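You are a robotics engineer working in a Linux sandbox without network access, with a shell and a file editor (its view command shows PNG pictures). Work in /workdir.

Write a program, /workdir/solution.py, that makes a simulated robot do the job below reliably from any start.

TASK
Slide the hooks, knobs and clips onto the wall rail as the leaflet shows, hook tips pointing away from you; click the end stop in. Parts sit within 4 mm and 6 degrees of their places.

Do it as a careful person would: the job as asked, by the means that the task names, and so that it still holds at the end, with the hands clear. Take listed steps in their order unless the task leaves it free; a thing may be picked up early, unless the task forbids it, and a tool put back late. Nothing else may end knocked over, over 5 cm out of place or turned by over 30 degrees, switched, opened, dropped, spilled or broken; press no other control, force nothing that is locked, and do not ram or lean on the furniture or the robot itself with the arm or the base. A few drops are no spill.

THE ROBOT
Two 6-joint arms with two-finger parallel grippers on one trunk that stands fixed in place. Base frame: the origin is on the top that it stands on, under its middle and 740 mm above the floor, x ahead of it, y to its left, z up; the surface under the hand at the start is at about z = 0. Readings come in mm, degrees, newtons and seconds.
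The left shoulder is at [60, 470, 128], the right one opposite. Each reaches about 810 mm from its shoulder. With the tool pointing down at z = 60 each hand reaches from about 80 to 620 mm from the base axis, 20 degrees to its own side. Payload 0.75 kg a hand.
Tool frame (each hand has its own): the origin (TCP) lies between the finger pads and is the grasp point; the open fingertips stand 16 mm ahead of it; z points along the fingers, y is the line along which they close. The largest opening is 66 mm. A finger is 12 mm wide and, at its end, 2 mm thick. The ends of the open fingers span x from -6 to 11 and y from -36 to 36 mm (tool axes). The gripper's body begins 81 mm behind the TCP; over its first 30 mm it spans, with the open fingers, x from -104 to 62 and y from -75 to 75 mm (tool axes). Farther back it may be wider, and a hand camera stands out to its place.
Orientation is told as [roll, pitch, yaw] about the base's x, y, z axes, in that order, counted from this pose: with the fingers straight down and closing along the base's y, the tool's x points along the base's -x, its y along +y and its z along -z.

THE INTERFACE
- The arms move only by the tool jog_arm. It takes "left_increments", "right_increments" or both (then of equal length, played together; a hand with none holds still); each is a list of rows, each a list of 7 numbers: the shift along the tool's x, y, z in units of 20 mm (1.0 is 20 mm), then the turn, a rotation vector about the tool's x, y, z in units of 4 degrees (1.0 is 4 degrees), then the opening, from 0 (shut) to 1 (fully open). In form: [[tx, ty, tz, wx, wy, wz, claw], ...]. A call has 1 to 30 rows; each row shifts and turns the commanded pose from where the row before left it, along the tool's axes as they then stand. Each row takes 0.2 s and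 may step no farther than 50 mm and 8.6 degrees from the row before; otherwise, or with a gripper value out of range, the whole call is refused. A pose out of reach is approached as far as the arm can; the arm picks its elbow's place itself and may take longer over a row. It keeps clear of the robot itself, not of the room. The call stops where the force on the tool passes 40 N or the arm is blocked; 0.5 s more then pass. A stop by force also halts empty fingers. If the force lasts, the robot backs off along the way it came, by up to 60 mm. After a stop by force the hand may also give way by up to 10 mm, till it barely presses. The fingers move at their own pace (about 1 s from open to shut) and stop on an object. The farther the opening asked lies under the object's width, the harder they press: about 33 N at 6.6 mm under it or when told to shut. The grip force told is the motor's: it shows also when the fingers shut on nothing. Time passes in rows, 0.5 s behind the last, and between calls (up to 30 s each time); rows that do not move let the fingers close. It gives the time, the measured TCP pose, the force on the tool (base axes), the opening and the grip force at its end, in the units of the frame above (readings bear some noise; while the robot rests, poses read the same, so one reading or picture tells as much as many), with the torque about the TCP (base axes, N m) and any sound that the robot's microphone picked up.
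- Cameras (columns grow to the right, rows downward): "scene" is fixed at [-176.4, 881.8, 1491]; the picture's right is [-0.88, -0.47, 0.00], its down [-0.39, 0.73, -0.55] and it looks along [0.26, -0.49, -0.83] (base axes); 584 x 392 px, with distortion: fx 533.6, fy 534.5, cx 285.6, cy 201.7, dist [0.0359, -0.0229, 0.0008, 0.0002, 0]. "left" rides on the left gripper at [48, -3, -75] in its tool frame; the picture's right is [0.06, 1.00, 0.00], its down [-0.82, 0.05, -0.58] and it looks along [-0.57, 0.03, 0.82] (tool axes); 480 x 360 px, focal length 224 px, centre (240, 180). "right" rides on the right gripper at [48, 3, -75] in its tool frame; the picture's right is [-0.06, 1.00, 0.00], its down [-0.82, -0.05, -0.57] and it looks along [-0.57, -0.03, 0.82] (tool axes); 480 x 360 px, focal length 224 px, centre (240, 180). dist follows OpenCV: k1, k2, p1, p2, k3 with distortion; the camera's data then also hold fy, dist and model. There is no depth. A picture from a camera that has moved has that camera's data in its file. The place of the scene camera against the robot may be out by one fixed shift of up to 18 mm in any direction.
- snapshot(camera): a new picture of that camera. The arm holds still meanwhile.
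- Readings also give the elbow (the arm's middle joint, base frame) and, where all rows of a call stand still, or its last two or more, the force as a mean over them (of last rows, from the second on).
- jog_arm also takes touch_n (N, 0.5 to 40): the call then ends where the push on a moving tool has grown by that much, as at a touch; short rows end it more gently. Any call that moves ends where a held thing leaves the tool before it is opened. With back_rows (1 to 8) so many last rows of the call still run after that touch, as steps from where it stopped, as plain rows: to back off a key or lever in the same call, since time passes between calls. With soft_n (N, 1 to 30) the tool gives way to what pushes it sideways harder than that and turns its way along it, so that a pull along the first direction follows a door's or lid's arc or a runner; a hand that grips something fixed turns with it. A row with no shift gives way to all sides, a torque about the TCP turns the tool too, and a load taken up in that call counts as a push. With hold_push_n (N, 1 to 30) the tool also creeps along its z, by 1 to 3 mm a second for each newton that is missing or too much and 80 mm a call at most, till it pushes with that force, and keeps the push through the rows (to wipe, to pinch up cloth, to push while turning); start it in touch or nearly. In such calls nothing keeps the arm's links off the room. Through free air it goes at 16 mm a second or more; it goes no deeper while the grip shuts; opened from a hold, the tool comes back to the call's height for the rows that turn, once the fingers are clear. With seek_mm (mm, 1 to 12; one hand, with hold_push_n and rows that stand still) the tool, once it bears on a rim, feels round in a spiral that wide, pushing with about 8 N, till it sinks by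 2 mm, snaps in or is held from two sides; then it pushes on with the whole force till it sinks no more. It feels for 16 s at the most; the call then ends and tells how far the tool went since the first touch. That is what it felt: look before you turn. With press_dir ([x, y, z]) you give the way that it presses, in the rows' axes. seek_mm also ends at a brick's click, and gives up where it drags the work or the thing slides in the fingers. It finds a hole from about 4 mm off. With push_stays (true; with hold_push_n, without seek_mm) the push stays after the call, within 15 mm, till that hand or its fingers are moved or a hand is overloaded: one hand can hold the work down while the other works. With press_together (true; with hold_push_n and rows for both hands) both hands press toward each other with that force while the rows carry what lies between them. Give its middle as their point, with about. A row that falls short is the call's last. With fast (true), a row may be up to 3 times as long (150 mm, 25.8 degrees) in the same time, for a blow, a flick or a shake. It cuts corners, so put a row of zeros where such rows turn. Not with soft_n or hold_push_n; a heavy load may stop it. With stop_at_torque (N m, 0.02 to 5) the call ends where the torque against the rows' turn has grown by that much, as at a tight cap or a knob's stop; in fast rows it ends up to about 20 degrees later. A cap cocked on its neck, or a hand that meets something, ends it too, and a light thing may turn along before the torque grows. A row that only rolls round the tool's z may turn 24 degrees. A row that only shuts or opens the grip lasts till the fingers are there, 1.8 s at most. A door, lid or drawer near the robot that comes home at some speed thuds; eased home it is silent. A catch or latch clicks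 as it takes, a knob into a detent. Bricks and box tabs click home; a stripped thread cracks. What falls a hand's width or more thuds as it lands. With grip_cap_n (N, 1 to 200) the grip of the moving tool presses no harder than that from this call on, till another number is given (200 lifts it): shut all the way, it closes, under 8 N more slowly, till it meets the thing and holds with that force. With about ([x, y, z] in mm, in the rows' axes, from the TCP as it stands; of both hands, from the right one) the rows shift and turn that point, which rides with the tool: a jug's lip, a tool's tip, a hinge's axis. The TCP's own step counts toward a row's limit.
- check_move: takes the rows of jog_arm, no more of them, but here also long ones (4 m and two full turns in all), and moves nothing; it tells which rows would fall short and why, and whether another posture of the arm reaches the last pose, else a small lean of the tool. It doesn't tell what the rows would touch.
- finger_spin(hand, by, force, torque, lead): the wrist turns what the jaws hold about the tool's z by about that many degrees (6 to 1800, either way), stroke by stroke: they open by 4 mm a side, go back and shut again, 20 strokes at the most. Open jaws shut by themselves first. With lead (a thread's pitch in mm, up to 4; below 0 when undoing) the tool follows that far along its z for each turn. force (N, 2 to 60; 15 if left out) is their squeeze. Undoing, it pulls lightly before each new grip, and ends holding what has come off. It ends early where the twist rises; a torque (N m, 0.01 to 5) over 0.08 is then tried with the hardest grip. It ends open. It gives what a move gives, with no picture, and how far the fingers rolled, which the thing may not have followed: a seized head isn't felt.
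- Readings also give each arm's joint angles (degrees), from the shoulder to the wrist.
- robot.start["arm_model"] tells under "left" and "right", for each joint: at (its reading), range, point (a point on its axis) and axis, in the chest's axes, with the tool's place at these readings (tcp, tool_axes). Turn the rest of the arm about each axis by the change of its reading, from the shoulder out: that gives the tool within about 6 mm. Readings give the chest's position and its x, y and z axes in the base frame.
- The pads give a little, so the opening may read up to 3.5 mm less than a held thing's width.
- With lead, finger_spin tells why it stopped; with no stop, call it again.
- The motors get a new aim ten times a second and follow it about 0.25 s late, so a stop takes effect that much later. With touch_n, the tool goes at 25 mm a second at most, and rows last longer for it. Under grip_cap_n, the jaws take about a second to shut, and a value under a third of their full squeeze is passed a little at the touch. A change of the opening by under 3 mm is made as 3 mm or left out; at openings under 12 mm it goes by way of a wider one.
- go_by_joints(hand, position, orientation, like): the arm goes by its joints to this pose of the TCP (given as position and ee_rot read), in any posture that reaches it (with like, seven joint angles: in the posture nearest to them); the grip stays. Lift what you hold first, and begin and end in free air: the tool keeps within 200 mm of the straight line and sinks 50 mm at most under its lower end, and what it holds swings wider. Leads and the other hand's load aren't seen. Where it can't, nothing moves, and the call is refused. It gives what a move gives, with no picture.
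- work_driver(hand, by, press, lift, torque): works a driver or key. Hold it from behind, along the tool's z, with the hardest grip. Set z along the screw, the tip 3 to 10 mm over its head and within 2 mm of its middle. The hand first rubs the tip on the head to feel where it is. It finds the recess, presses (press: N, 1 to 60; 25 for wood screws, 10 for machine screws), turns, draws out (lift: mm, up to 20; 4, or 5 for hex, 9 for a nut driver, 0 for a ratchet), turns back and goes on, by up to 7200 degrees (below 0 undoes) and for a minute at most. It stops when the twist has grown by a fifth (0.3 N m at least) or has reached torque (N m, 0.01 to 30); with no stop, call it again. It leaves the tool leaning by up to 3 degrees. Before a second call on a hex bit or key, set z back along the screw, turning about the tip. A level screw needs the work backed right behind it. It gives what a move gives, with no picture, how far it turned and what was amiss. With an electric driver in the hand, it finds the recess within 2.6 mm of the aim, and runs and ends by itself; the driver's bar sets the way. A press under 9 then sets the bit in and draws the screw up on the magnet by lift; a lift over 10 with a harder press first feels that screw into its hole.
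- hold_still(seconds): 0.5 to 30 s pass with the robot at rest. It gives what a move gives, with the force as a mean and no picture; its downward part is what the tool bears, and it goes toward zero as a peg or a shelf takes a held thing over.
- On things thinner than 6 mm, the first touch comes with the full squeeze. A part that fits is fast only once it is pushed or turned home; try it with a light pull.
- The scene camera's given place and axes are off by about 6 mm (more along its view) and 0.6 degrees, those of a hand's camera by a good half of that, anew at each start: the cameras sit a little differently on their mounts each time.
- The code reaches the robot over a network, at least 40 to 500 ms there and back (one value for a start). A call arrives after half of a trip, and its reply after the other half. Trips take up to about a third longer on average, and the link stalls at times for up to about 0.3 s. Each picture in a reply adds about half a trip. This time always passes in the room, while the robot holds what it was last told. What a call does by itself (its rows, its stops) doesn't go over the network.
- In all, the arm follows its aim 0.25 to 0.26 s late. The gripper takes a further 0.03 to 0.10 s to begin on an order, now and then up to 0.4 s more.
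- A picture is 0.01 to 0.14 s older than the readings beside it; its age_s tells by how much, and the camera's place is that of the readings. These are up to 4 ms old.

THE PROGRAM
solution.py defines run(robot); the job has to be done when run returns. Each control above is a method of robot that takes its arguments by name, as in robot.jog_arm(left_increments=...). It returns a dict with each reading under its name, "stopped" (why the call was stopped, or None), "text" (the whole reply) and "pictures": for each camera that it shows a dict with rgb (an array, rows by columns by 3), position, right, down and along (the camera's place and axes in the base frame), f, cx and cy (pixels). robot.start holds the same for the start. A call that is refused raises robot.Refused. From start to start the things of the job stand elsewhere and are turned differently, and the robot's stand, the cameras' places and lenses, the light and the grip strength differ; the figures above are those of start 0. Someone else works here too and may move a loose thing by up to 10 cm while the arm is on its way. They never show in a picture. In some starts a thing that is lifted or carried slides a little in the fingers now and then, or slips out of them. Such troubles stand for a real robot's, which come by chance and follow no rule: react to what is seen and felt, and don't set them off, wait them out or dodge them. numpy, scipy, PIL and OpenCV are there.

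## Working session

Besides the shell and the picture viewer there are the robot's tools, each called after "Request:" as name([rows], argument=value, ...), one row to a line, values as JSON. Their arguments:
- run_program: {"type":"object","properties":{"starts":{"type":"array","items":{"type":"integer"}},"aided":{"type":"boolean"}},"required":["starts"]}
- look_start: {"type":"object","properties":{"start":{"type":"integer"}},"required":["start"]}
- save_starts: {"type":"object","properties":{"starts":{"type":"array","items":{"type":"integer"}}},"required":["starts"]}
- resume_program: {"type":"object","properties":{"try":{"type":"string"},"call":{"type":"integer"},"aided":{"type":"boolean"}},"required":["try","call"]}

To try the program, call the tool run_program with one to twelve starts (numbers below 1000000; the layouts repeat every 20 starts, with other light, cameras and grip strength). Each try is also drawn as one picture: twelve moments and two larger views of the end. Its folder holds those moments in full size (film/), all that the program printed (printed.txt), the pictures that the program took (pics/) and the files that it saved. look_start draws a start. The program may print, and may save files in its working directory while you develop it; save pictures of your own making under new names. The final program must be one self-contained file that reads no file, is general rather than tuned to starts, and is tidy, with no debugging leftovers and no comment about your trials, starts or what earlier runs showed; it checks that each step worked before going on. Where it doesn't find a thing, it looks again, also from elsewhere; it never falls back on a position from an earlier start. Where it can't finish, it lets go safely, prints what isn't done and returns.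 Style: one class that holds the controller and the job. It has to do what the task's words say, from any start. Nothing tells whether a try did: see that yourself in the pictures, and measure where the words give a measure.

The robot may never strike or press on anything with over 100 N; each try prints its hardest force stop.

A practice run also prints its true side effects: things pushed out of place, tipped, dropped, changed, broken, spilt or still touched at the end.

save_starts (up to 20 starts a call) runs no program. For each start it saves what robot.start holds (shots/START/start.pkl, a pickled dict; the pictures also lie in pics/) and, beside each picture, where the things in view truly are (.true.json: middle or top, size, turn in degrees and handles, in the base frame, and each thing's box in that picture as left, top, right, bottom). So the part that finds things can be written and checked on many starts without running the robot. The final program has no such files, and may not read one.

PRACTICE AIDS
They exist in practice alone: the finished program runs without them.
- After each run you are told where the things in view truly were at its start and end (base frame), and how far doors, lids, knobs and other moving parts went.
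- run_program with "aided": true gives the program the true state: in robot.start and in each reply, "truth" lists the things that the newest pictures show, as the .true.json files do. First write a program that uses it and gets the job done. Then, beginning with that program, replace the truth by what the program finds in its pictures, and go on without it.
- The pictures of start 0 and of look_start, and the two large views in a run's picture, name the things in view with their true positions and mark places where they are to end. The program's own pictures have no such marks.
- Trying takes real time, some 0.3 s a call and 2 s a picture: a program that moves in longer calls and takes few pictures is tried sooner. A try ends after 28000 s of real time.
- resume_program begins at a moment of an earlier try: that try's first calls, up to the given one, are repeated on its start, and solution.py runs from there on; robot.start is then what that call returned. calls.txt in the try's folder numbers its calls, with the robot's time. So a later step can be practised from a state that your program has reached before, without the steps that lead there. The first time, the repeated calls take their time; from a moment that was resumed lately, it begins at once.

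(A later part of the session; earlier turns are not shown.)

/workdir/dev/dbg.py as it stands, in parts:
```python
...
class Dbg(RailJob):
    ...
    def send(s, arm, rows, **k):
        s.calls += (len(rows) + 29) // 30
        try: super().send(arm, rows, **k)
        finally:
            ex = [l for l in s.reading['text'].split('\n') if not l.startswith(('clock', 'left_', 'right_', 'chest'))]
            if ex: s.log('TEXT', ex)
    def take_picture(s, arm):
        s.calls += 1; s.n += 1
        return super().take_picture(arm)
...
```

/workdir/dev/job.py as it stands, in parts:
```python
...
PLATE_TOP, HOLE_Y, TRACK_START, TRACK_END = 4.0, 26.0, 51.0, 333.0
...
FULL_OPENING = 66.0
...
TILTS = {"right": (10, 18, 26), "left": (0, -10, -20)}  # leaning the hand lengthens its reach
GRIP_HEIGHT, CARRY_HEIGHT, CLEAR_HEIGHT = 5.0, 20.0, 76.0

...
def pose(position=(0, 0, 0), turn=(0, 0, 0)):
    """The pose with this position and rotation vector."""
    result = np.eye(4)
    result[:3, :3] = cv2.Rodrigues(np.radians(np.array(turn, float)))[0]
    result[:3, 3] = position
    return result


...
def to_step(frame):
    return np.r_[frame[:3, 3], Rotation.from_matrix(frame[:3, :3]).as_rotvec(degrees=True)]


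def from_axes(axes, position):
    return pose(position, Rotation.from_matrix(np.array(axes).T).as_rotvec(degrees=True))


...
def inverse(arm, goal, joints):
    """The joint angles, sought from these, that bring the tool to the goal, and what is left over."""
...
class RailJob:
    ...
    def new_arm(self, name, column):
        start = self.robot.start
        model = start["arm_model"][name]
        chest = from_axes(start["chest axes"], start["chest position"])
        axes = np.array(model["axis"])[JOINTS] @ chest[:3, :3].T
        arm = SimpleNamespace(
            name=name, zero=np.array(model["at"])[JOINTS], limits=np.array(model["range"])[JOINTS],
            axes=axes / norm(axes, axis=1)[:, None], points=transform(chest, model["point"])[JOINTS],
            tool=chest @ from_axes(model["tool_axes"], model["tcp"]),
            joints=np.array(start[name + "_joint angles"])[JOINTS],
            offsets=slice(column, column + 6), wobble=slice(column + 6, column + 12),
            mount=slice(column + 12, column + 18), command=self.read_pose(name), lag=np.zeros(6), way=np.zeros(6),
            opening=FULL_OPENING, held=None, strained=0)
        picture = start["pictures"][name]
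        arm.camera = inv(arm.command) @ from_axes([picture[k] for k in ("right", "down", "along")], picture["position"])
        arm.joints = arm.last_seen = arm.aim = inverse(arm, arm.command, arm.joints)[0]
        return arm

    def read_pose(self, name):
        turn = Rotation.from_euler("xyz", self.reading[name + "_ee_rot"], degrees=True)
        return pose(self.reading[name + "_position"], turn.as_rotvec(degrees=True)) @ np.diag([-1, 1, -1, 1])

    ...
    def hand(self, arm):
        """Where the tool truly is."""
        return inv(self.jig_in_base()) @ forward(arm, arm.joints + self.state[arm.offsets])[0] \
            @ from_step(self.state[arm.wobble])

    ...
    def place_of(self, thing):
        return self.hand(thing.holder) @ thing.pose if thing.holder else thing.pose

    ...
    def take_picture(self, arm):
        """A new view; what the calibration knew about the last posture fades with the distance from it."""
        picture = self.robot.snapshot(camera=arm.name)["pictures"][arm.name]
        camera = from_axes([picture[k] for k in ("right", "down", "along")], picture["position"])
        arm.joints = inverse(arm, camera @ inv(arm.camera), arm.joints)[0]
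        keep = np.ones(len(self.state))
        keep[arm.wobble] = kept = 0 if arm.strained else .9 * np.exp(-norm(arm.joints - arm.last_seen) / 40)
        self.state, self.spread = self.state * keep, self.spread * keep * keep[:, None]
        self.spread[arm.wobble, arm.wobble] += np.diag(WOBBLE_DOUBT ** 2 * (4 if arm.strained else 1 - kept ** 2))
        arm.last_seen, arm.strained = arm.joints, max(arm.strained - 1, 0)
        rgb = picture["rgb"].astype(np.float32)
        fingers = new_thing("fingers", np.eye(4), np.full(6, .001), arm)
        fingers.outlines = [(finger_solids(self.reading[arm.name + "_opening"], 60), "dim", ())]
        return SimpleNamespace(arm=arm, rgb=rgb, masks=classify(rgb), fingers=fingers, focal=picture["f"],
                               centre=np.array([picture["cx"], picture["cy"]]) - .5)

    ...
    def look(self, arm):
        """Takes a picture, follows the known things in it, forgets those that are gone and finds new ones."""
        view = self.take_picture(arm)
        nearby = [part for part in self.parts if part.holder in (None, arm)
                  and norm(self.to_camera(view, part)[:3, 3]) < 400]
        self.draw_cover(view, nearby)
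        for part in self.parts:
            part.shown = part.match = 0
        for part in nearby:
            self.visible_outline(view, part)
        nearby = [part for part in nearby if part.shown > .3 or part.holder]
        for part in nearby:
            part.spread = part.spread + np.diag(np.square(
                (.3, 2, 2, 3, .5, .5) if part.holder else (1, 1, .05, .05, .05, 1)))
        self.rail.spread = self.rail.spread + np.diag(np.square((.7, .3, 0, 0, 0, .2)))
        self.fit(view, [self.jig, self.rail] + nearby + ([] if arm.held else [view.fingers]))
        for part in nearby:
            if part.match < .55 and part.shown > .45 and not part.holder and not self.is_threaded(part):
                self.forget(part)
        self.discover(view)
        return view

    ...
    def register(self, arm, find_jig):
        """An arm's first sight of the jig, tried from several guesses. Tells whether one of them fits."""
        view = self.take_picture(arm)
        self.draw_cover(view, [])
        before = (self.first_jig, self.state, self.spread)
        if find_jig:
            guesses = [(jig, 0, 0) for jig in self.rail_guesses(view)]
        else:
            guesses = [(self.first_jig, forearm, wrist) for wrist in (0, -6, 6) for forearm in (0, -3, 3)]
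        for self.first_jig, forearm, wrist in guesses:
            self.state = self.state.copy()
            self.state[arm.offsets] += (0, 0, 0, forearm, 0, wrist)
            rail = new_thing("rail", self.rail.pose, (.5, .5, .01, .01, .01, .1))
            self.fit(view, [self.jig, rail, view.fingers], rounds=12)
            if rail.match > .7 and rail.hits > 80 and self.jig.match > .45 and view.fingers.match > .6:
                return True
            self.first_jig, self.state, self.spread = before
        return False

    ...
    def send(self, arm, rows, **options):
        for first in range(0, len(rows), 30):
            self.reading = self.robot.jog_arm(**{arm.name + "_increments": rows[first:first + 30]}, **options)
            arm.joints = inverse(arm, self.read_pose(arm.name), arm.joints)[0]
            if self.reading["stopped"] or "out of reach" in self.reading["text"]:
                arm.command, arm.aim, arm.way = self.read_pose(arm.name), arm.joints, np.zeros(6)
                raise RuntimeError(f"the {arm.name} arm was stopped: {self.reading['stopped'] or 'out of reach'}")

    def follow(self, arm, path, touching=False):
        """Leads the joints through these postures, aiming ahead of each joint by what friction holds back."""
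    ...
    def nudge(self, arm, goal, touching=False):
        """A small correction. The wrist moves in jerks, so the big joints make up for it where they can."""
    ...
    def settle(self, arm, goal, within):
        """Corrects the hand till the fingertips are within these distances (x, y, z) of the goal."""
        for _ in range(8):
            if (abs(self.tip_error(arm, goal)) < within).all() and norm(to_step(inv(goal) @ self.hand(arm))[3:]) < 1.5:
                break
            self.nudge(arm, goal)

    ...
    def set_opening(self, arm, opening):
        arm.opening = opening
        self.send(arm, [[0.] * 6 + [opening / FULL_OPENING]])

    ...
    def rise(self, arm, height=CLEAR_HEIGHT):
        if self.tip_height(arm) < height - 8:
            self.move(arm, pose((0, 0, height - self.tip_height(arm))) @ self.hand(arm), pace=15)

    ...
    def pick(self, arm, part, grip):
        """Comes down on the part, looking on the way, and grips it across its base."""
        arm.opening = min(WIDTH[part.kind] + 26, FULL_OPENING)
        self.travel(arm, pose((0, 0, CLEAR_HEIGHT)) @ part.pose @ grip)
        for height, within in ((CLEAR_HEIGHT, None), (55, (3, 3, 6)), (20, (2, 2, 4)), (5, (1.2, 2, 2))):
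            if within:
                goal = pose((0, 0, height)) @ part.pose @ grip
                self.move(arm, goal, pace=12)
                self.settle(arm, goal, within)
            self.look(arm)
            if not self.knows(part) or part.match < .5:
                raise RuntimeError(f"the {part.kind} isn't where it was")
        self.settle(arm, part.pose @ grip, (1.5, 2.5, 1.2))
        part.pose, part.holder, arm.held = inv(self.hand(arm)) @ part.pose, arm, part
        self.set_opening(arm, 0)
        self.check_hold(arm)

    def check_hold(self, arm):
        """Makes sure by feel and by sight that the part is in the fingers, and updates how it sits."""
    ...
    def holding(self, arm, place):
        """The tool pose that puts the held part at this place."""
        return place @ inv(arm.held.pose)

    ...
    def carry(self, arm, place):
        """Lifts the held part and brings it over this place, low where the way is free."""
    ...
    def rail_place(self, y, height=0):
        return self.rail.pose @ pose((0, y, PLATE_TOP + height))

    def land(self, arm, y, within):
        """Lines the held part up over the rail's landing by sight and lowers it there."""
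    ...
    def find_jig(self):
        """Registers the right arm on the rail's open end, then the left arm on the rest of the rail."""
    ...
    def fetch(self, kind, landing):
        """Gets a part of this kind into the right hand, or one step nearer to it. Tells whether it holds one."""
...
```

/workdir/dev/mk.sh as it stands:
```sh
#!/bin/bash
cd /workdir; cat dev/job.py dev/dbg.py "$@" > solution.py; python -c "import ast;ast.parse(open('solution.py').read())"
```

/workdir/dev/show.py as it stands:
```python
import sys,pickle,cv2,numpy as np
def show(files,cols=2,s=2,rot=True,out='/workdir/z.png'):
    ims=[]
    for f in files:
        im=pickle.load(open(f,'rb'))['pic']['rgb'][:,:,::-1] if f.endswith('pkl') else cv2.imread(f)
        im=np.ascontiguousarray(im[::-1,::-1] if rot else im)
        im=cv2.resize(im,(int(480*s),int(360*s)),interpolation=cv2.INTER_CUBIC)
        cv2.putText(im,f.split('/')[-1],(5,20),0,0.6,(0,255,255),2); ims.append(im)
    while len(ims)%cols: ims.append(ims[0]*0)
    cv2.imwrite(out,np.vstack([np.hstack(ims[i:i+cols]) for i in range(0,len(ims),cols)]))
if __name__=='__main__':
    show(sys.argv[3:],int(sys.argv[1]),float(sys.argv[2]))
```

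```bash
cd /workdir && python dev/show.py 3 1.33 runs/010_start0/v0{03,10,27,31,39,43,58,67,69}.jpg && python - <<'E'
import cv2
im=cv2.imread('/workdir/z.png'); print(im.shape)
E
```

```text
(1434, 1914, 3)
```

```bash
cd /workdir && python - <<'E'
import pickle,sys,glob
sys.path.insert(0,'dev')
from job import *
np.set_printoptions(precision=2,suppress=True,linewidth=200)
def rp(o,name):
    turn = Rotation.from_euler("xyz", o[name + "_ee_rot"], degrees=True)
    return pose(o[name + "_position"], turn.as_rotvec(degrees=True)) @ np.diag([-1, 1, -1, 1])
def cam(p): return from_axes([p[k] for k in ("right", "down", "along")], p["position"])
for st in (0,2,7):
    s=pickle.load(open(f'shots/{st}/start.pkl','rb'))
    for h in ('left','right'):
        m0=inv(rp(s,h))@cam(s['pictures'][h])
        D=[]
        for f in sorted(glob.glob(f'runs/009_start{st}/{h[0]}??.pkl')):
            d=pickle.load(open(f,'rb'))
            D.append(to_step(inv(rp(d,h))@cam(d['pic'])@inv(m0)))
        D=np.array(D); print(st,h,m0[:3,3],'mean',D.mean(0),'sd',D.std(0))
E
```

```text
0 left [ 47.85  -3.81 -74.81] mean [0.99 0.61 0.   0.03 0.04 0.01] sd [0.17 0.19 0.2  0.03 0.03 0.04]
0 right [ 47.75   2.74 -74.93] mean [0.13 0.04 0.08 0.06 0.01 0.01] sd [0.17 0.16 0.2  0.03 0.03 0.04]
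2 left [ 48.32  -2.84 -74.77] mean [-0.5   0.46 -0.1   0.06  0.02  0.02] sd [0.14 0.2  0.16 0.02 0.03 0.03]
2 right [ 47.69   2.67 -74.7 ] mean [ 0.33  0.19 -0.1   0.02 -0.   -0.06] sd [0.15 0.21 0.18 0.05 0.03 0.03]
7 left [ 47.59  -2.34 -75.01] mean [-0.26 -1.06 -0.07  0.05 -0.03 -0.05] sd [0.17 0.21 0.19 0.04 0.03 0.04]
7 right [ 46.23   2.69 -72.24] mean [-0.13  0.08 -0.15  0.03 -0.07  0.02] sd [0.13 0.16 0.15 0.04 0.03 0.03]
```

View /workdir/z.png

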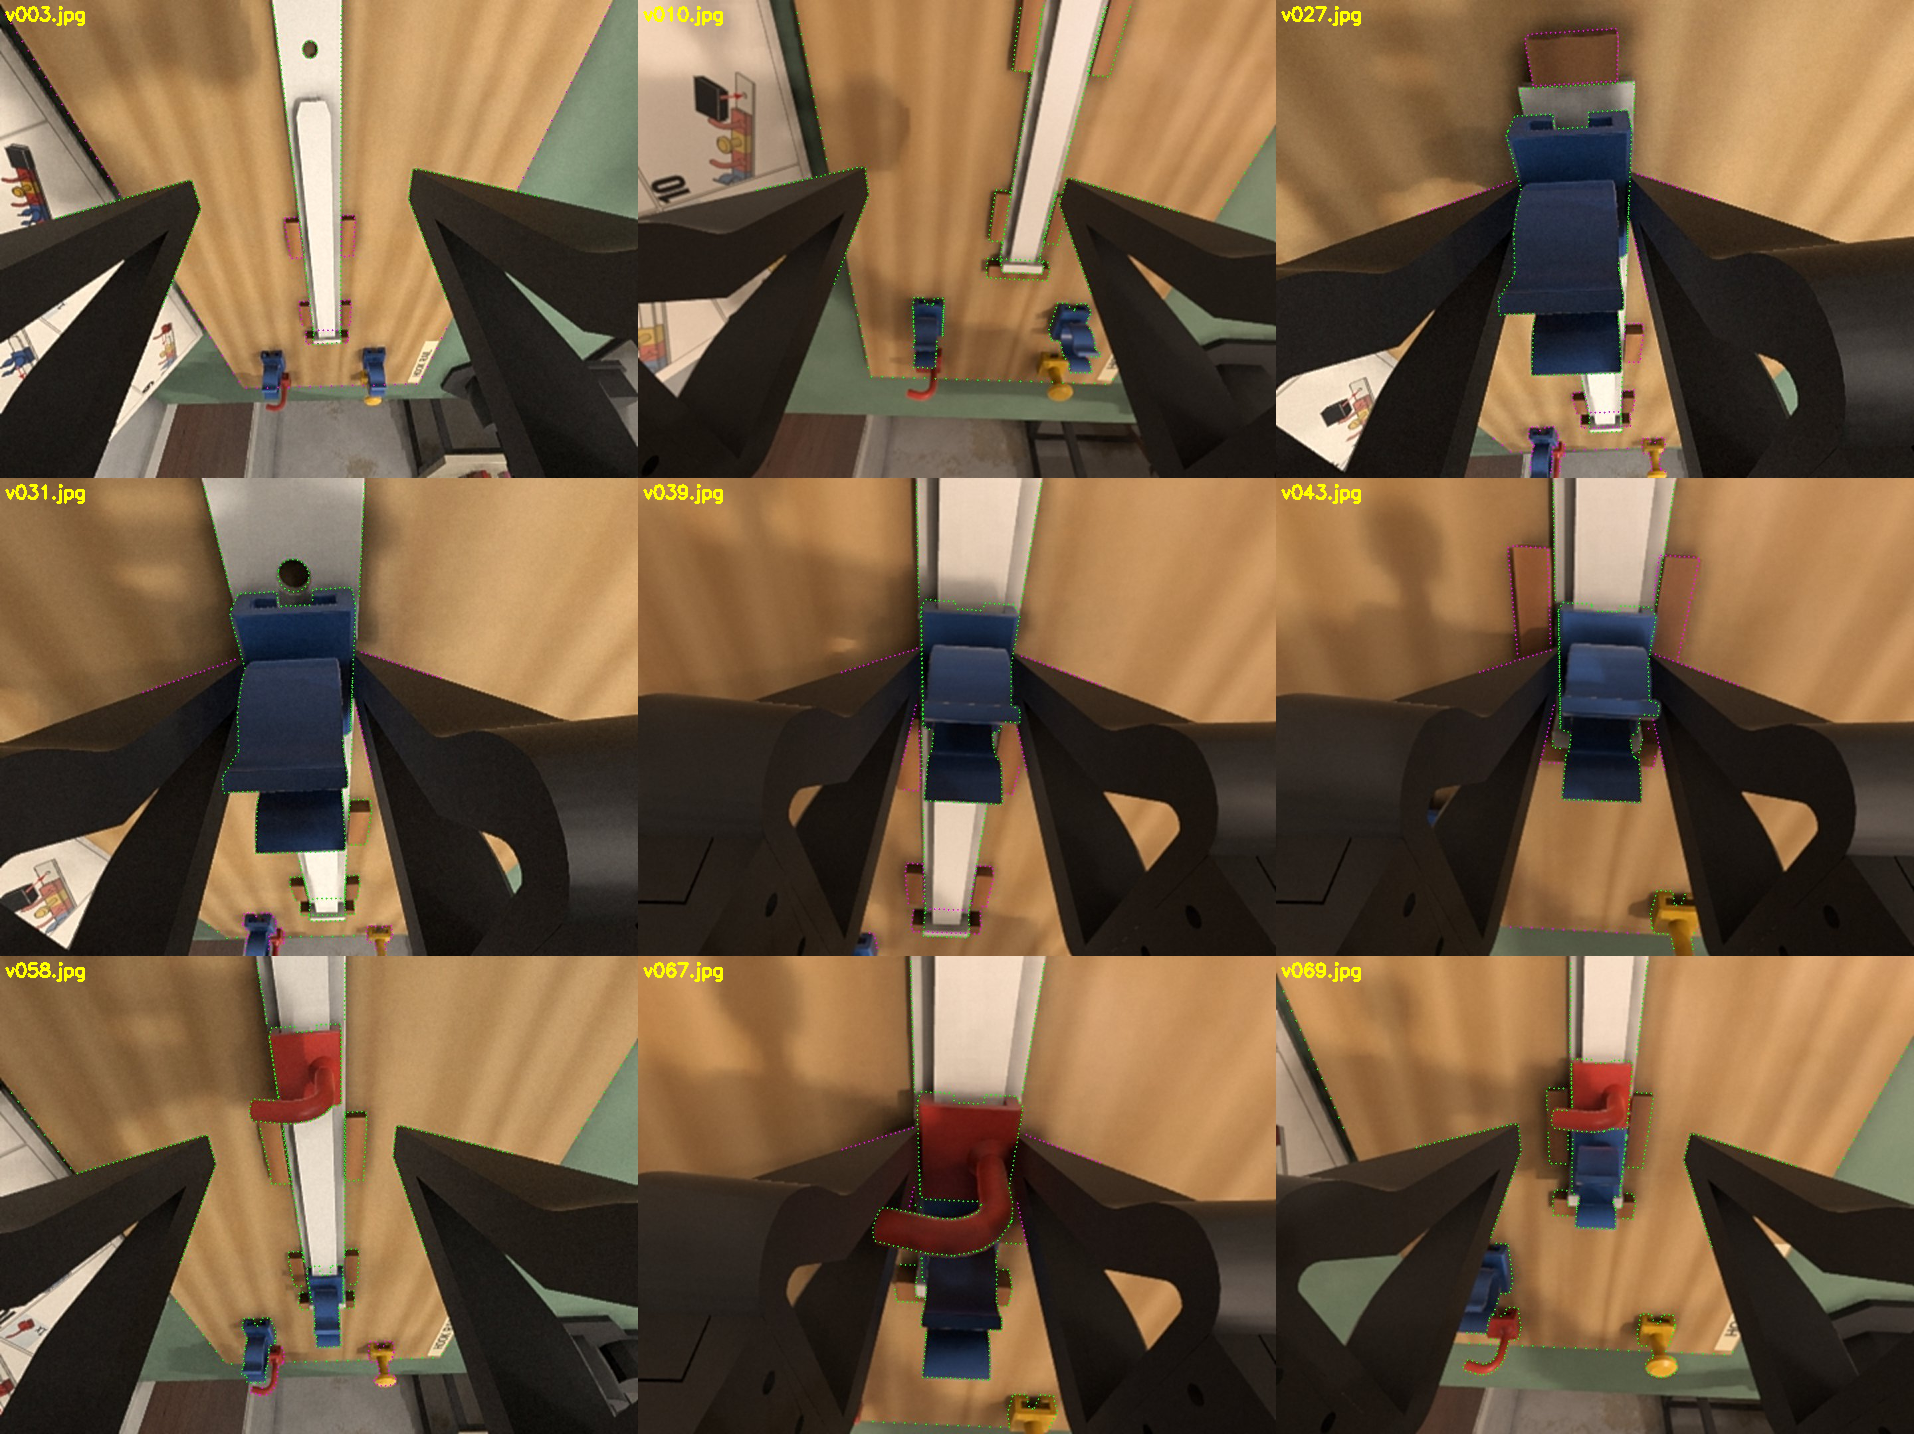

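```bash
cd /workdir && python - <<'E'
import re
s=open('dev/job.py').read()
s=s.replace('''            opening=FULL_OPENING, held=None, strained=0)
        picture = start["pictures"][name]
        arm.camera = inv(arm.command) @ from_axes([picture[k] for k in ("right", "down", "along")], picture["position"])
''','''            opening=FULL_OPENING, camera=None, held=None, strained=0)
''')
s=s.replace('''        arm.joints = inverse(arm, camera @ inv(arm.camera), arm.joints)[0]
''','''        if arm.camera is None:
            arm.camera = inv(self.read_pose(arm.name)) @ camera
        arm.joints = inverse(arm, camera @ inv(arm.camera), arm.joints)[0]
''')
s=s.replace("GRIP_HEIGHT, CARRY_HEIGHT, CLEAR_HEIGHT = 5.0,","GRIP_HEIGHT, CARRY_HEIGHT, CLEAR_HEIGHT = 6.0,")
s=s.replace("self.settle(arm, part.pose @ grip, (1.5, 2.5, 1.2))","self.settle(arm, part.pose @ grip, (2, 3, 2))")
s=s.replace("self.jig.match > .45 and","self.jig.match > .3 and")
open('dev/job.py','w').write(s)
s=open('dev/dbg.py').read()
s=s.replace("if not l.startswith(('clock', 'left_', 'right_', 'chest'))]","if not l.startswith(('clock', 'left_', 'right_', 'chest')) and 'joints allow' not in l]")
s=s.replace('''    def take_picture(s, arm):''','''    def follow(s, arm, path, touching=False):
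        j0, w0 = arm.joints, arm.way
        try: super().follow(arm, path, touching)
        finally:
            with open('joints.log', 'a') as f: f.write(repr([arm.name, int(touching), int(bool(arm.held)), len(path)] + [np.round(x, 3).tolist() for x in (j0, path[-1], arm.aim, arm.joints, arm.way)]) + '\\n')
    def take_picture(s, arm):''')
open('dev/dbg.py','w').write(s)
E
cat > dev/t2.py <<'E'
def run(robot):
    j=Dbg(robot); j.find_jig()
    arm=j.right
    j.fetch('stop', j.rail_place(HOLE_Y))
    j.carry(arm, j.rail_place(HOLE_Y))
    j.land(arm, HOLE_Y, (.6,.6,1.5))
    for h in (0,-3,-6):
        j.nudge(arm, j.holding(arm, j.rail_place(HOLE_Y,h)), touching=h<0)
        j.check_hold(arm)
    for f in (6,12,20,28):
        down=(j.hand(arm)[:3,:3].T@[0,0,-1]).tolist()
        j.send(arm,[[0.]*7]*8,hold_push_n=f,press_dir=down); arm.strained=2
        print(j.reading['text'])
        j.check_hold(arm)
    j.set_opening(arm,66); arm.held.pose=j.place_of(arm.held); arm.held.holder=None; arm.held=None
    j.rise(arm); j.look(arm)
E
dev/mk.sh dev/t2.py
```

```text
(no output)
```

Request:
run_program(starts=[0], aided=true)

```text
start 0: the program crashed; ended at 63 s after 63 calls; force stops 0; side effects: rail stop is still touched; rail stop does not stay where it was left; picture: runs/011_start0/film.png
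truly, at the start (base frame, mm): broom clip middle [455.0, 320.0, 48.0], turned -90.0 degrees; sliding hook middle [292.0, -170.0, 47.0], turned -90.0 degrees; sliding knob middle [310.0, 395.0, 43.0], turned -90.0 degrees; sliding hook middle [387.0, -245.0, 47.0], turned -90.0 degrees; broom clip middle [310.0, 320.0, 48.0], turned -90.0 degrees; sliding hook middle [387.0, -170.0, 47.0], turned -90.0 degrees; sliding knob middle [290.0, -245.0, 43.0], turned -90.0 degrees; sliding hook middle [457.0, 395.0, 47.0], turned -90.0 degrees; end stop middle [475.0, -207.0, 30.0], turned -90.0 degrees; wall rail middle [375.0, 75.0, 31.0], turned -90.0 degrees; hook rail jig board middle [375.0, 75.0, 17.0], turned -90.0 degrees; hook rail leaflet middle [648.0, 68.0, 133.0], turned -90.0 degrees
truly, at the end (base frame, mm): broom clip middle [455.0, 320.0, 48.0], turned -90.0 degrees; sliding hook middle [292.0, -170.0, 47.0], turned -90.0 degrees; sliding knob middle [310.0, 395.0, 43.0], turned -90.0 degrees; sliding hook middle [387.0, -245.0, 47.0], turned -90.0 degrees; broom clip middle [310.0, 320.0, 48.0], turned -90.0 degrees; sliding knob middle [290.0, -245.0, 43.0], turned -90.0 degrees; sliding hook middle [457.0, 395.0, 47.0], turned -90.0 degrees; end stop middle [375.0, -68.0, 40.0], turned -90.0 degrees; hook rail jig board middle [375.0, 75.0, 17.0], turned -90.0 degrees; wall rail middle [375.0, 76.0, 31.0], turned -90.0 degrees; hook rail leaflet middle [648.0, 68.0, 133.0], turned -90.0 degrees; folded yellow t-shirt middle [325.0, -468.0, 10.0], turned -91.0 degrees; folded yellow t-shirt middle [315.0, -472.0, 31.0], turned -89.0 degrees
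 [ 0.3  0.8 -0.4] [-0.4  0.  -0.1] F [-3.1, -6.2, -0.3]
[  50   52.8]    nudge [ 0.1 29.6 12.2] err [ 0.4  0.7 -0.4] [-0.4  0.1 -0.1] F [1.2, 1.0, 0.5]
[  51   53.6]    nudge [ 0.1 29.6 12.2] err [ 0.3  0.7 -0.4] [-0.4  0.1 -0.1] F [2.7, 2.4, -0.1]
[  52   54.5]    nudge [ 0.1 29.6 12.2] err [-0.3  0.4 -0.9] [-0.5  0.2 -0.1] F [2.8, 4.0, -0.3]
[  53   54.5]   LOOK 21 right 0.08s shift [ 1.1  0.6 -0.6 -0.1  0.1  0. ] jig 0.48 rail 0.85/110 [0.2 1.8 0. ] fing 0.00
[  53   54.5]        held stop 0.74 rail-rel [-1.2 25.1  6.5 -0.1  0.5  0.1] tips in part [0.1 2.  5.3] op 39.1
[  54   55.7]    nudge [ 0.3 29.8 12.3] err [-1.   0.6 -0.3] [-0.5 -0.1 -0. ] F [1.7, 1.8, -1.1]
[  55   56.6]    nudge [ 0.3 29.8 12.3] err [ 0.3 -0.3  0.5] [-0.4 -0.2 -0. ] F [0.1, -0.3, -2.4]
[  56   56.6]   LOOK 22 right 0.09s shift [ 1.  -0.1 -0.7 -0.1  0.   0. ] jig 0.47 rail 0.87/112 [0.1 1.9 0. ] fing 0.00
[  56   56.6]        held stop 0.74 rail-rel [ 0.4 24.4  8.   0.1  0.4  0.1] tips in part [0.1 2.  5.3] op 39.1
[  57   57.8]    nudge [ 0.2 29.9 12.3] err [-0.2  0.9  0.9] [-0.2 -0.2 -0. ] F [1.4, 0.4, 0.2]
[  58   58.7]    nudge [ 0.2 29.9 12.3] err [0.8 0.5 0.8] [-0.1 -0.3 -0. ] F [-0.2, 0.6, 0.1]
[  59   59.5]    nudge [ 0.2 29.9 12.3] err [-1.1 -2.2 -2.9] [-0.6  0.1  0.1] F [0.9, 1.0, 2.2]
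[  60   60.4]    nudge [ 0.2 29.9 12.3] err [-0.3 -0.2 -0. ] [-0.3 -0.1 -0. ] F [-2.6, -2.8, 0.3]
[  61   60.4]   LOOK 23 right 0.09s shift [ 0.8  0.8 -0.7 -0.   0.1  0. ] jig 0.48 rail 0.84/109 [0.2 1.9 0.1] fing 0.00
[  61   60.4]        held stop 0.76 rail-rel [-1.2 24.9  7.5  0.   0.4 -0. ] tips in part [0.1 2.  5.3] op 39.1
[  62   61.6]    nudge [ 0.3 29.9 12.3] err [0.6 1.7 2.3] [-0.1 -0.4  0. ] F [-1.9, -3.4, -1.0]
[  63   62.5]    nudge [ 0.3 29.9 12.3] err [0.1 0.2 1.1] [-0.3 -0.1  0. ] F [-1.2, -1.5, -0.4]
Traceback (most recent call last):
  File "solution.py", line 978, in run
    j.land(arm, HOLE_Y, (.6,.6,1.5))
    ~~~~~~^^^^^^^^^^^^^^^^^^^^^^^^^^
  File "solution.py", line 966, in f
    try: return getattr(super(Dbg, s), name)(*a, **k)
                ~~~~~~~~~~~~~~~~~~~~~~~~~~~~^^^^^^^^^
  File "solution.py", line 771, in land
    raise RuntimeError(f"the {arm.held.kind} can't be lined up with the rail")
RuntimeError: the stop can't be lined up with the rail
```

```bash
cd /workdir && sed -n 20,100p runs/011_start0/printed.txt | cut -c1-210; python dev/show.py 3 1.33 runs/011_start0/v0{15,17,18,19,21,23}.jpg
```

```text
[  14   18.9]   LOOK 6 right 0.10s shift [ 0.4  0.6 -0.5 -0.1  0.1  0.1] jig 0.55 rail 0.83/94 [0.2 0.5 0. ] fing 1.00 | hook 0.88/1.00 [-85.6 -75.3  -0.3]
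[  14   18.9] PARK right
[  15   21.3]   move right [ -36.3 -281.9  168. ] err [ 1.4  2.6 -0.6] [-0.  -0.8 -0. ] F [0.0, 0.0, -2.0] lag [ 0.3  0.4 -0.8 -0.9  0.5  0.5]
[  16   23.3] move left [  0. 240. 130.] err [ 2.5  2.7 -1.3] [-0.3 -0.4  0.1] F [-2.7, 2.9, -1.3] lag [ 0.3 -0.6  0.4  0.1 -0.5  0.4]
[  17   23.3] register left True jig 0.57 [376.2 -90.2  21.7  -0.   -0.    0.2] [-0.8 -0.1  0.   0.7  0.5  1.3] [-2.1  3.7  0.9 -0.1 -0.   0.1]
[  17   23.3] SURVEY left
[  18   24.7]   move left [-60. 220. 115.] err [ 0.5 -0.7 -3.6] [ 0.2 -0.4 -0.2] F [2.0, -3.2, 0.2] lag [ 0.1 -1.1  0.3  0.5 -0.2 -0.1]
[  19   24.7]   LOOK 8 left 0.10s shift [-0.6  2.  -0.2  0.1 -0.   0.2] jig 0.53 rail 0.93/100 [0.4 0.3 0. ] fing 0.99
[  19   24.7]        NEW clip [-65.  416.4  -0.    0.   -0.    0.1] 0.97/1.00
[  20   26.5]   move left [ 60. 220. 115.] err [-1.6  0.4  3.4] [ 0.1  0.4 -0. ] F [-2.7, 3.3, -1.3] lag [ 0.1 -0.4 -0.1  0.3 -0.1 -0.1]
[  21   26.5]   LOOK 9 left 0.13s shift [ 0.2 -0.4 -0.1 -0.   0.3 -0.1] jig 0.55 rail 0.93/113 [-0.2  0.2  0.1] fing 0.89
[  21   26.5]        NEW clip [ 80.4 416.1  -0.    0.    0.   -0.1] 0.93/1.00
[  22   28.5]   move left [ 60. 380. 115.] err [-0.  -0.8  1.4] [0.1 0.3 0.1] F [3.9, -1.0, 0.7] lag [ 0.1 -0.2 -0.1  0.1 -0.1  0.1]
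[  23   28.5]   LOOK 10 left 0.15s shift [-2.  -0.9 -0.3  0.   0.1 -0. ] jig 0.71 rail 0.84/42 [-0.2  0.1  0.1] fing 0.89 | clip 0.98/1.00 [ 80.  415.7  -0.1]
[  23   28.5]        NEW hook [ 80.  491.2  -0.   -0.    0.   -0.3] 0.99/1.00
[  24   30.4]   move left [-60. 380. 115.] err [ 2.6 -0.1  3.4] [ 0.4  0.2 -0.2] F [2.7, -1.0, 0.7] lag [ 0.3 -0.2  0.5  0.2 -0.3  0. ]
[  25   30.4]   LOOK 11 left 0.15s shift [-1.4  1.4  0.  -0.  -0.  -0. ] jig 0.74 rail 1.00/43 [-0.   0.1  0. ] fing 0.91 | clip 0.98/1.00 [-65.3 415.6   0.1]
[  25   30.4]        NEW knob [-65.7 491.   -0.    0.    0.    0.2] 0.94/1.00
[  25   30.4] PICK right stop 
[  26   32.8]   move right [ 100.2 -108.7   82. ] err [ 1.4 -0.4 -1.5] [-0.4  0.5 -0.3] F [-3.4, -2.3, -1.5] lag [ 0.4 -0.4  0.1 -0.6 -0.3  0.8]
[  27   32.8]   LOOK 12 right 0.12s shift [-0.2 -0.4  0.8  0.   0.   0. ] jig 0.65 rail 0.99/80 [-1.2  0.1 -0.1] fing 0.90 | stop 0.88/1.00 [ 100.3 -112.6    0.1]
[  28   34.3]   move right [ 100.3 -110.1   61.1] err [1.1 0.8 1. ] [-0.   0.1  0.3] F [3.2, 2.5, -0.2] lag [ 0.3 -0.6  0.8 -0.6 -0.7  0.3]
[  29   34.3]   LOOK 13 right 0.11s shift [ 1.5  0.3 -0.4  0.  -0.   0. ] jig 0.62 rail 0.97/76 [-1.6  0.1 -0.1] fing 0.81 | stop 0.92/1.00 [ 100.3 -112.9    0.1]
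[  30   36.2]   move right [ 100.3 -110.4   26.1] err [-2.2  0.3  1.3] [ 0.4 -0.3 -0.1] F [1.6, 0.1, 2.6] lag [ 0.2  0.1 -0.3 -0.7  0.1  0.4]
[  31   37.1]    nudge [ 100.3 -110.4   26.1] err [-0.5  0.3 -0.6] [-0.  -0.1 -0.2] F [-3.9, -1.4, -0.1]
[  32   37.1]   LOOK 14 right 0.09s shift [ 1.   0.6 -0.4 -0.1  0.  -0. ] jig 0.63 rail 0.93/54 [-2.3  0.1 -0.2] fing 0.90 | stop 0.97/1.00 [ 100.5 -113.     0.1]
[  33   38.4]   move right [ 100.5 -110.5   11.1] err [1.1 0.4 0.8] [0.2 0.1 0.1] F [0.0, 0.7, 0.4] lag [ 0.1  0.1 -0.2 -0.5  0.2  0.4]
[  34   38.4]   LOOK 15 right 0.10s shift [ 0.8  0.5 -0.7 -0.1  0.1  0.1] jig 0.62 rail 0.80/45 [-2.9  0.2 -0.3] fing 0.98 | stop 0.92/1.00 [ 100.4 -113.2    0.1]
[  35   39.6]    nudge [ 100.4 -110.7    6.1] err [-0.4  0.2 -0.8] [0.2 0.4 0.2] F [0.7, 0.3, 2.3]
[  37   41.4]   LOOK 16 right 0.08s shift [ 1.1  0.4 -0.4  0.   0.1  0.1] jig 0.70 rail 0.58/14 [-3.1  0.2 -0.2] fing 0.00
[  37   41.4]        held stop 0.79 rail-rel [ 102.3 -112.5   -0.3    1.4    0.1    0.5] tips in part [0.1 2.  5.4] op 39.1
[  37   41.4] CARRY right 
[  38   42.8]   move right [  98.8 -110.8   25.4] err [-0.2 -1.1 -6.5] [-1.1  0.4  0.3] F [-0.7, -0.5, -3.0] lag [ 0.2 -1.   0.2 -0.8 -0.2  0.4]
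[  39   43.6]    nudge [  98.8 -110.8   25.4] err [ 0.9 -0.2  2.5] [ 0.  0. -0.] F [1.6, 1.1, -0.6]
[  40   43.6]   LOOK 17 right 0.08s shift [ 0.9  0.4 -0.8 -0.1  0.   0. ] jig 0.70 rail 0.88/22 [-3.3  0.3 -0.2] fing 0.00
[  40   43.6]        held stop 0.97 rail-rel [ 102.9 -114.1   23.4   -0.3    0.     0.4] tips in part [0.1 2.2 5.1] op 39.1
[  41   45.8]   move right [ 72.5 -18.8  25.1] err [-1.8 -0.2  3.9] [ 0.3  0.2 -0.4] F [-3.8, -3.5, -0.5] lag [-0.1 -0.  -0.2 -0.1 -0.3  0.2]
[  42   45.8]   LOOK 18 right 0.09s shift [ 0.1  0.6 -1.   0.  -0.   0. ] jig 0.53 rail 0.65/41 [-3.1  0.4 -0.3] fing 0.00
[  42   45.8]        held stop 0.93 rail-rel [ 73.3 -21.4  24.7   0.   -0.5   0.4] tips in part [0.1 2.1 5.3] op 39.1
[  43   47.8]   move right [-2.9 28.3 25.3] err [ 1.7 -0.  -2.3] [0.1 0.3 0.4] F [3.1, 4.1, 0.2] lag [-0.  -0.5  0.3  0.2 -0.4 -0.2]
[  44   47.8]   LOOK 19 right 0.09s shift [ 0.8  1.1  0.  -0.  -0.   0.1] jig 0.51 rail 0.88/111 [-0.2  1.4  0. ] fing 0.00
[  44   47.8]        held stop 0.84 rail-rel [-2.2 23.9 17.7 -0.4  0.  -0.7] tips in part [0.1 2.1 5.2] op 39.1
[  44   47.8] LAND right 26.0 
[  45   49.0]   move right [-0.1 29.5 20.2] err [0.  2.1 2.6] [ 0.4 -0.7 -0.2] F [-1.5, -1.0, -0.8] lag [-0.1 -0.1 -0.   0.1  0.2 -0.1]
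[  46   49.9]    nudge [-0.1 29.5 20.2] err [ 0.4 -1.1  0.2] [-0.  -0.6 -0.1] F [0.7, 0.7, 0.8]
[  47   49.9]   LOOK 20 right 0.08s shift [ 0.9  0.6 -0.2 -0.1  0.1  0.1] jig 0.49 rail 0.92/114 [-0.   1.5  0. ] fing 0.00
[  47   49.9]        held stop 0.71 rail-rel [-0.4 24.  15.2  0.4  0.   0.1] tips in part [0.1 2.1 5.2] op 39.1
[  48   51.0]    nudge [ 0.1 29.6 12.2] err [-0.7 -1.5 -0.5] [-0.6  0.1 -0.1] F [-2.6, -4.0, 0.2]
[  49   51.9]    nudge [ 0.1 29.6 12.2] err [ 0.3  0.8 -0.4] [-0.4  0.  -0.1] F [-3.1, -6.2, -0.3]
[  50   52.8]    nudge [ 0.1 29.6 12.2] err [ 0.4  0.7 -0.4] [-0.4  0.1 -0.1] F [1.2, 1.0, 0.5]
[  51   53.6]    nudge [ 0.1 29.6 12.2] err [ 0.3  0.7 -0.4] [-0.4  0.1 -0.1] F [2.7, 2.4, -0.1]
[  52   54.5]    nudge [ 0.1 29.6 12.2] err [-0.3  0.4 -0.9] [-0.5  0.2 -0.1] F [2.8, 4.0, -0.3]
[  53   54.5]   LOOK 21 right 0.08s shift [ 1.1  0.6 -0.6 -0.1  0.1  0. ] jig 0.48 rail 0.85/110 [0.2 1.8 0. ] fing 0.00
[  53   54.5]        held stop 0.74 rail-rel [-1.2 25.1  6.5 -0.1  0.5  0.1] tips in part [0.1 2.  5.3] op 39.1
[  54   55.7]    nudge [ 0.3 29.8 12.3] err [-1.   0.6 -0.3] [-0.5 -0.1 -0. ] F [1.7, 1.8, -1.1]
[  55   56.6]    nudge [ 0.3 29.8 12.3] err [ 0.3 -0.3  0.5] [-0.4 -0.2 -0. ] F [0.1, -0.3, -2.4]
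[  56   56.6]   LOOK 22 right 0.09s shift [ 1.  -0.1 -0.7 -0.1  0.   0. ] jig 0.47 rail 0.87/112 [0.1 1.9 0. ] fing 0.00
[  56   56.6]        held stop 0.74 rail-rel [ 0.4 24.4  8.   0.1  0.4  0.1] tips in part [0.1 2.  5.3] op 39.1
[  57   57.8]    nudge [ 0.2 29.9 12.3] err [-0.2  0.9  0.9] [-0.2 -0.2 -0. ] F [1.4, 0.4, 0.2]
[  58   58.7]    nudge [ 0.2 29.9 12.3] err [0.8 0.5 0.8] [-0.1 -0.3 -0. ] F [-0.2, 0.6, 0.1]
[  59   59.5]    nudge [ 0.2 29.9 12.3] err [-1.1 -2.2 -2.9] [-0.6  0.1  0.1] F [0.9, 1.0, 2.2]
[  60   60.4]    nudge [ 0.2 29.9 12.3] err [-0.3 -0.2 -0. ] [-0.3 -0.1 -0. ] F [-2.6, -2.8, 0.3]
[  61   60.4]   LOOK 23 right 0.09s shift [ 0.8  0.8 -0.7 -0.   0.1  0. ] jig 0.48 rail 0.84/109 [0.2 1.9 0.1] fing 0.00
[  61   60.4]        held stop 0.76 rail-rel [-1.2 24.9  7.5  0.   0.4 -0. ] tips in part [0.1 2.  5.3] op 39.1
[  62   61.6]    nudge [ 0.3 29.9 12.3] err [0.6 1.7 2.3] [-0.1 -0.4  0. ] F [-1.9, -3.4, -1.0]
[  63   62.5]    nudge [ 0.3 29.9 12.3] err [0.1 0.2 1.1] [-0.3 -0.1  0. ] F [-1.2, -1.5, -0.4]
Traceback (most recent call last):
  File "solution.py", line 978, in run
    j.land(arm, HOLE_Y, (.6,.6,1.5))
    ~~~~~~^^^^^^^^^^^^^^^^^^^^^^^^^^
  File "solution.py", line 966, in f
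    try: return getattr(super(Dbg, s), name)(*a, **k)
                ~~~~~~~~~~~~~~~~~~~~~~~~~~~~^^^^^^^^^
  File "solution.py", line 771, in land
    raise RuntimeError(f"the {arm.held.kind} can't be lined up with the rail")
RuntimeError: the stop can't be lined up with the rail
```

View /workdir/z.png

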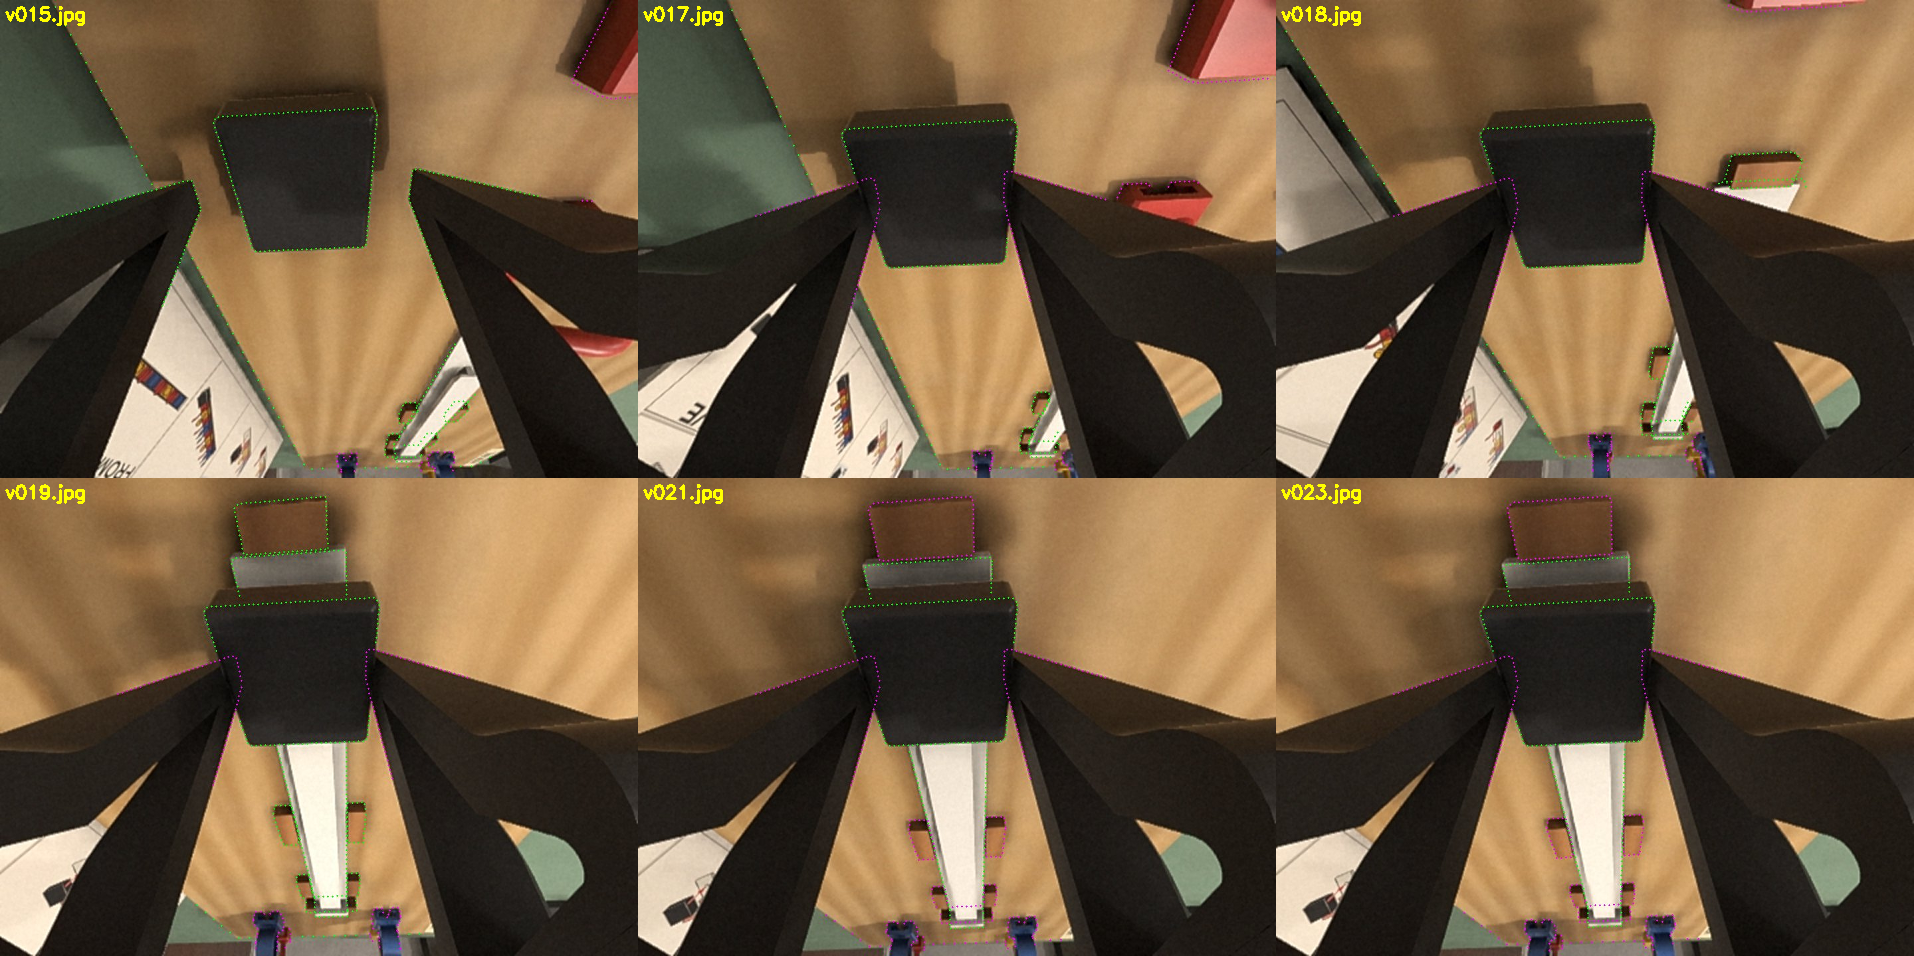

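```bash
cd /workdir && python - <<'E'
s=open('dev/job.py').read()
s=s.replace('''        picture = self.robot.snapshot(camera=arm.name)["pictures"][arm.name]
''','''        if arm.camera is None:
            self.reading = self.robot.hold_still(seconds=2)
        picture = self.robot.snapshot(camera=arm.name)["pictures"][arm.name]
''')
s=s.replace("np.diag(np.square((.7, .3, 0, 0, 0, .2)))","np.diag(np.square((.7, .3, 0, 0, 0, .2))) * (1 if arm.strained else .05)")
open('dev/job.py','w').write(s)
E
cat > dev/t2.py <<'E'
def run(robot):
    o=robot.snapshot(camera='right'); print(o.keys(), o['text'])
    j=Dbg(robot); j.find_jig()
    arm=j.right
    j.fetch('stop', j.rail_place(HOLE_Y))
    j.carry(arm, j.rail_place(HOLE_Y))
    j.land(arm, HOLE_Y, (.8,.8,1.5))
    for h in (0,-3,-6):
        j.nudge(arm, j.holding(arm, j.rail_place(HOLE_Y,h)), touching=h<0)
        j.check_hold(arm)
    for f in (6,12,20,28):
        down=(j.hand(arm)[:3,:3].T@[0,0,-1]).tolist()
        j.send(arm,[[0.]*7]*8,hold_push_n=f,press_dir=down); arm.strained=2
        print(j.reading['right_force'], j.reading.keys())
        j.check_hold(arm)
    j.set_opening(arm,66); arm.held.pose=j.place_of(arm.held); arm.held.holder=None; arm.held=None
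    j.rise(arm); j.look(arm)
E
dev/mk.sh dev/t2.py
```

```text
(no output)
```

Request:
run_program(starts=[0], aided=true)

```text
start 0: the program crashed; ended at 73 s after 69 calls; force stops 1, the hardest at 40 N; side effects: none; picture: runs/012_start0/film.png
truly, at the start (base frame, mm): broom clip middle [455.0, 320.0, 48.0], turned -90.0 degrees; sliding hook middle [292.0, -170.0, 47.0], turned -90.0 degrees; sliding knob middle [310.0, 395.0, 43.0], turned -90.0 degrees; sliding hook middle [387.0, -245.0, 47.0], turned -90.0 degrees; broom clip middle [310.0, 320.0, 48.0], turned -90.0 degrees; sliding hook middle [387.0, -170.0, 47.0], turned -90.0 degrees; sliding knob middle [290.0, -245.0, 43.0], turned -90.0 degrees; sliding hook middle [457.0, 395.0, 47.0], turned -90.0 degrees; end stop middle [475.0, -207.0, 30.0], turned -90.0 degrees; wall rail middle [375.0, 75.0, 31.0], turned -90.0 degrees; hook rail jig board middle [375.0, 75.0, 17.0], turned -90.0 degrees; hook rail leaflet middle [648.0, 68.0, 133.0], turned -90.0 degrees
truly, at the end (base frame, mm): broom clip middle [455.0, 320.0, 48.0], turned -90.0 degrees; sliding hook middle [292.0, -170.0, 47.0], turned -90.0 degrees; sliding knob middle [310.0, 395.0, 43.0], turned -90.0 degrees; sliding hook middle [387.0, -245.0, 47.0], turned -90.0 degrees; broom clip middle [310.0, 320.0, 48.0], turned -90.0 degrees; sliding hook middle [387.0, -170.0, 47.0], turned -90.0 degrees; sliding knob middle [290.0, -245.0, 43.0], turned -90.0 degrees; sliding hook middle [457.0, 395.0, 47.0], turned -90.0 degrees; end stop middle [376.0, -66.0, 35.0], turned -91.0 degrees; hook rail jig board middle [375.0, 75.0, 17.0], turned -90.0 degrees; wall rail middle [375.0, 76.0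, 31.0], turned -90.0 degrees; hook rail leaflet middle [648.0, 68.0, 133.0], turned -90.0 degrees; folded yellow t-shirt middle [325.0, -468.0, 10.0], turned -91.0 degrees; folded yellow t-shirt middle [315.0, -472.0, 31.0], turned -89.0 degrees
int angles', 'left_elbow', 'right_position', 'right_ee_rot', 'right_force', 'right_mean force', 'right_ft_torque', 'right_opening', 'right_finger_force', 'right_joint angles', 'right_elbow', "right joints allow a turn about the tool's z of", 'chest position', 'chest axes', 'truth', 'pictures'])
[  63   69.1] LOOK 27 right 0.07s shift [-0.4  0.6 -0.4  0.   0.   0. ] jig 0.52 rail 0.91/118 [0.5 1.2 0.1] fing 0.00
[  63   69.1]      held stop 0.97 rail-rel [ 0.5 29.4  3.9  9.  -0.4 -0.4] tips in part [0.1 1.4 4.8] op 39.1
[-5.8, -9.5, 28.9] dict_keys(['stopped', 'text', 'clock', 'left_position', 'left_ee_rot', 'left_force', 'left_mean force', 'left_ft_torque', 'left_opening', 'left_finger_force', 'left_joint angles', 'left_elbow', 'right_position', 'right_ee_rot', 'right_force', 'right_mean force', 'right_ft_torque', 'right_opening', 'right_finger_force', 'right_joint angles', 'right_elbow', "right joints allow a turn about the tool's z of", 'chest position', 'chest axes', 'truth', 'pictures'])
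[  65   71.6] LOOK 28 right 0.07s shift [ 0.1  0.6 -0.1 -0.   0.  -0. ] jig 0.56 rail 0.91/116 [0.6 1.2 0.1] fing 0.00
[  65   71.6]      held stop 0.93 rail-rel [ 0.5 29.6  4.   9.2 -0.6 -0.5] tips in part [0.1 1.5 4.3] op 39.1
[  66   72.9] TEXT ['stops so far: 1, the hardest at 40 N', 'stopped in row 1 (right hand): the force on the tool passed its limit at 40 N (the readings are from after the stop); the commanded pose is now the measured one']
Traceback (most recent call last):
  File "solution.py", line 990, in run
    j.set_opening(arm,66); arm.held.pose=j.place_of(arm.held); arm.held.holder=None; arm.held=None
    ~~~~~~~~~~~~~^^^^^^^^
  File "solution.py", line 619, in set_opening
    self.send(arm, [[0.] * 6 + [opening / FULL_OPENING]])
    ~~~~~~~~~^^^^^^^^^^^^^^^^^^^^^^^^^^^^^^^^^^^^^^^^^^^^
  File "solution.py", line 926, in send
    try: super().send(arm, rows, **k)
         ~~~~~~~~~~~~^^^^^^^^^^^^^^^^
  File "solution.py", line 552, in send
    raise RuntimeError(f"the {arm.name} arm was stopped: {self.reading['stopped'] or 'out of reach'}")
RuntimeError: the right arm was stopped: stopped in row 1 (right hand): the force on the tool passed its limit at 40 N (the readings are from after the stop); the commanded pose is now the measured one
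```

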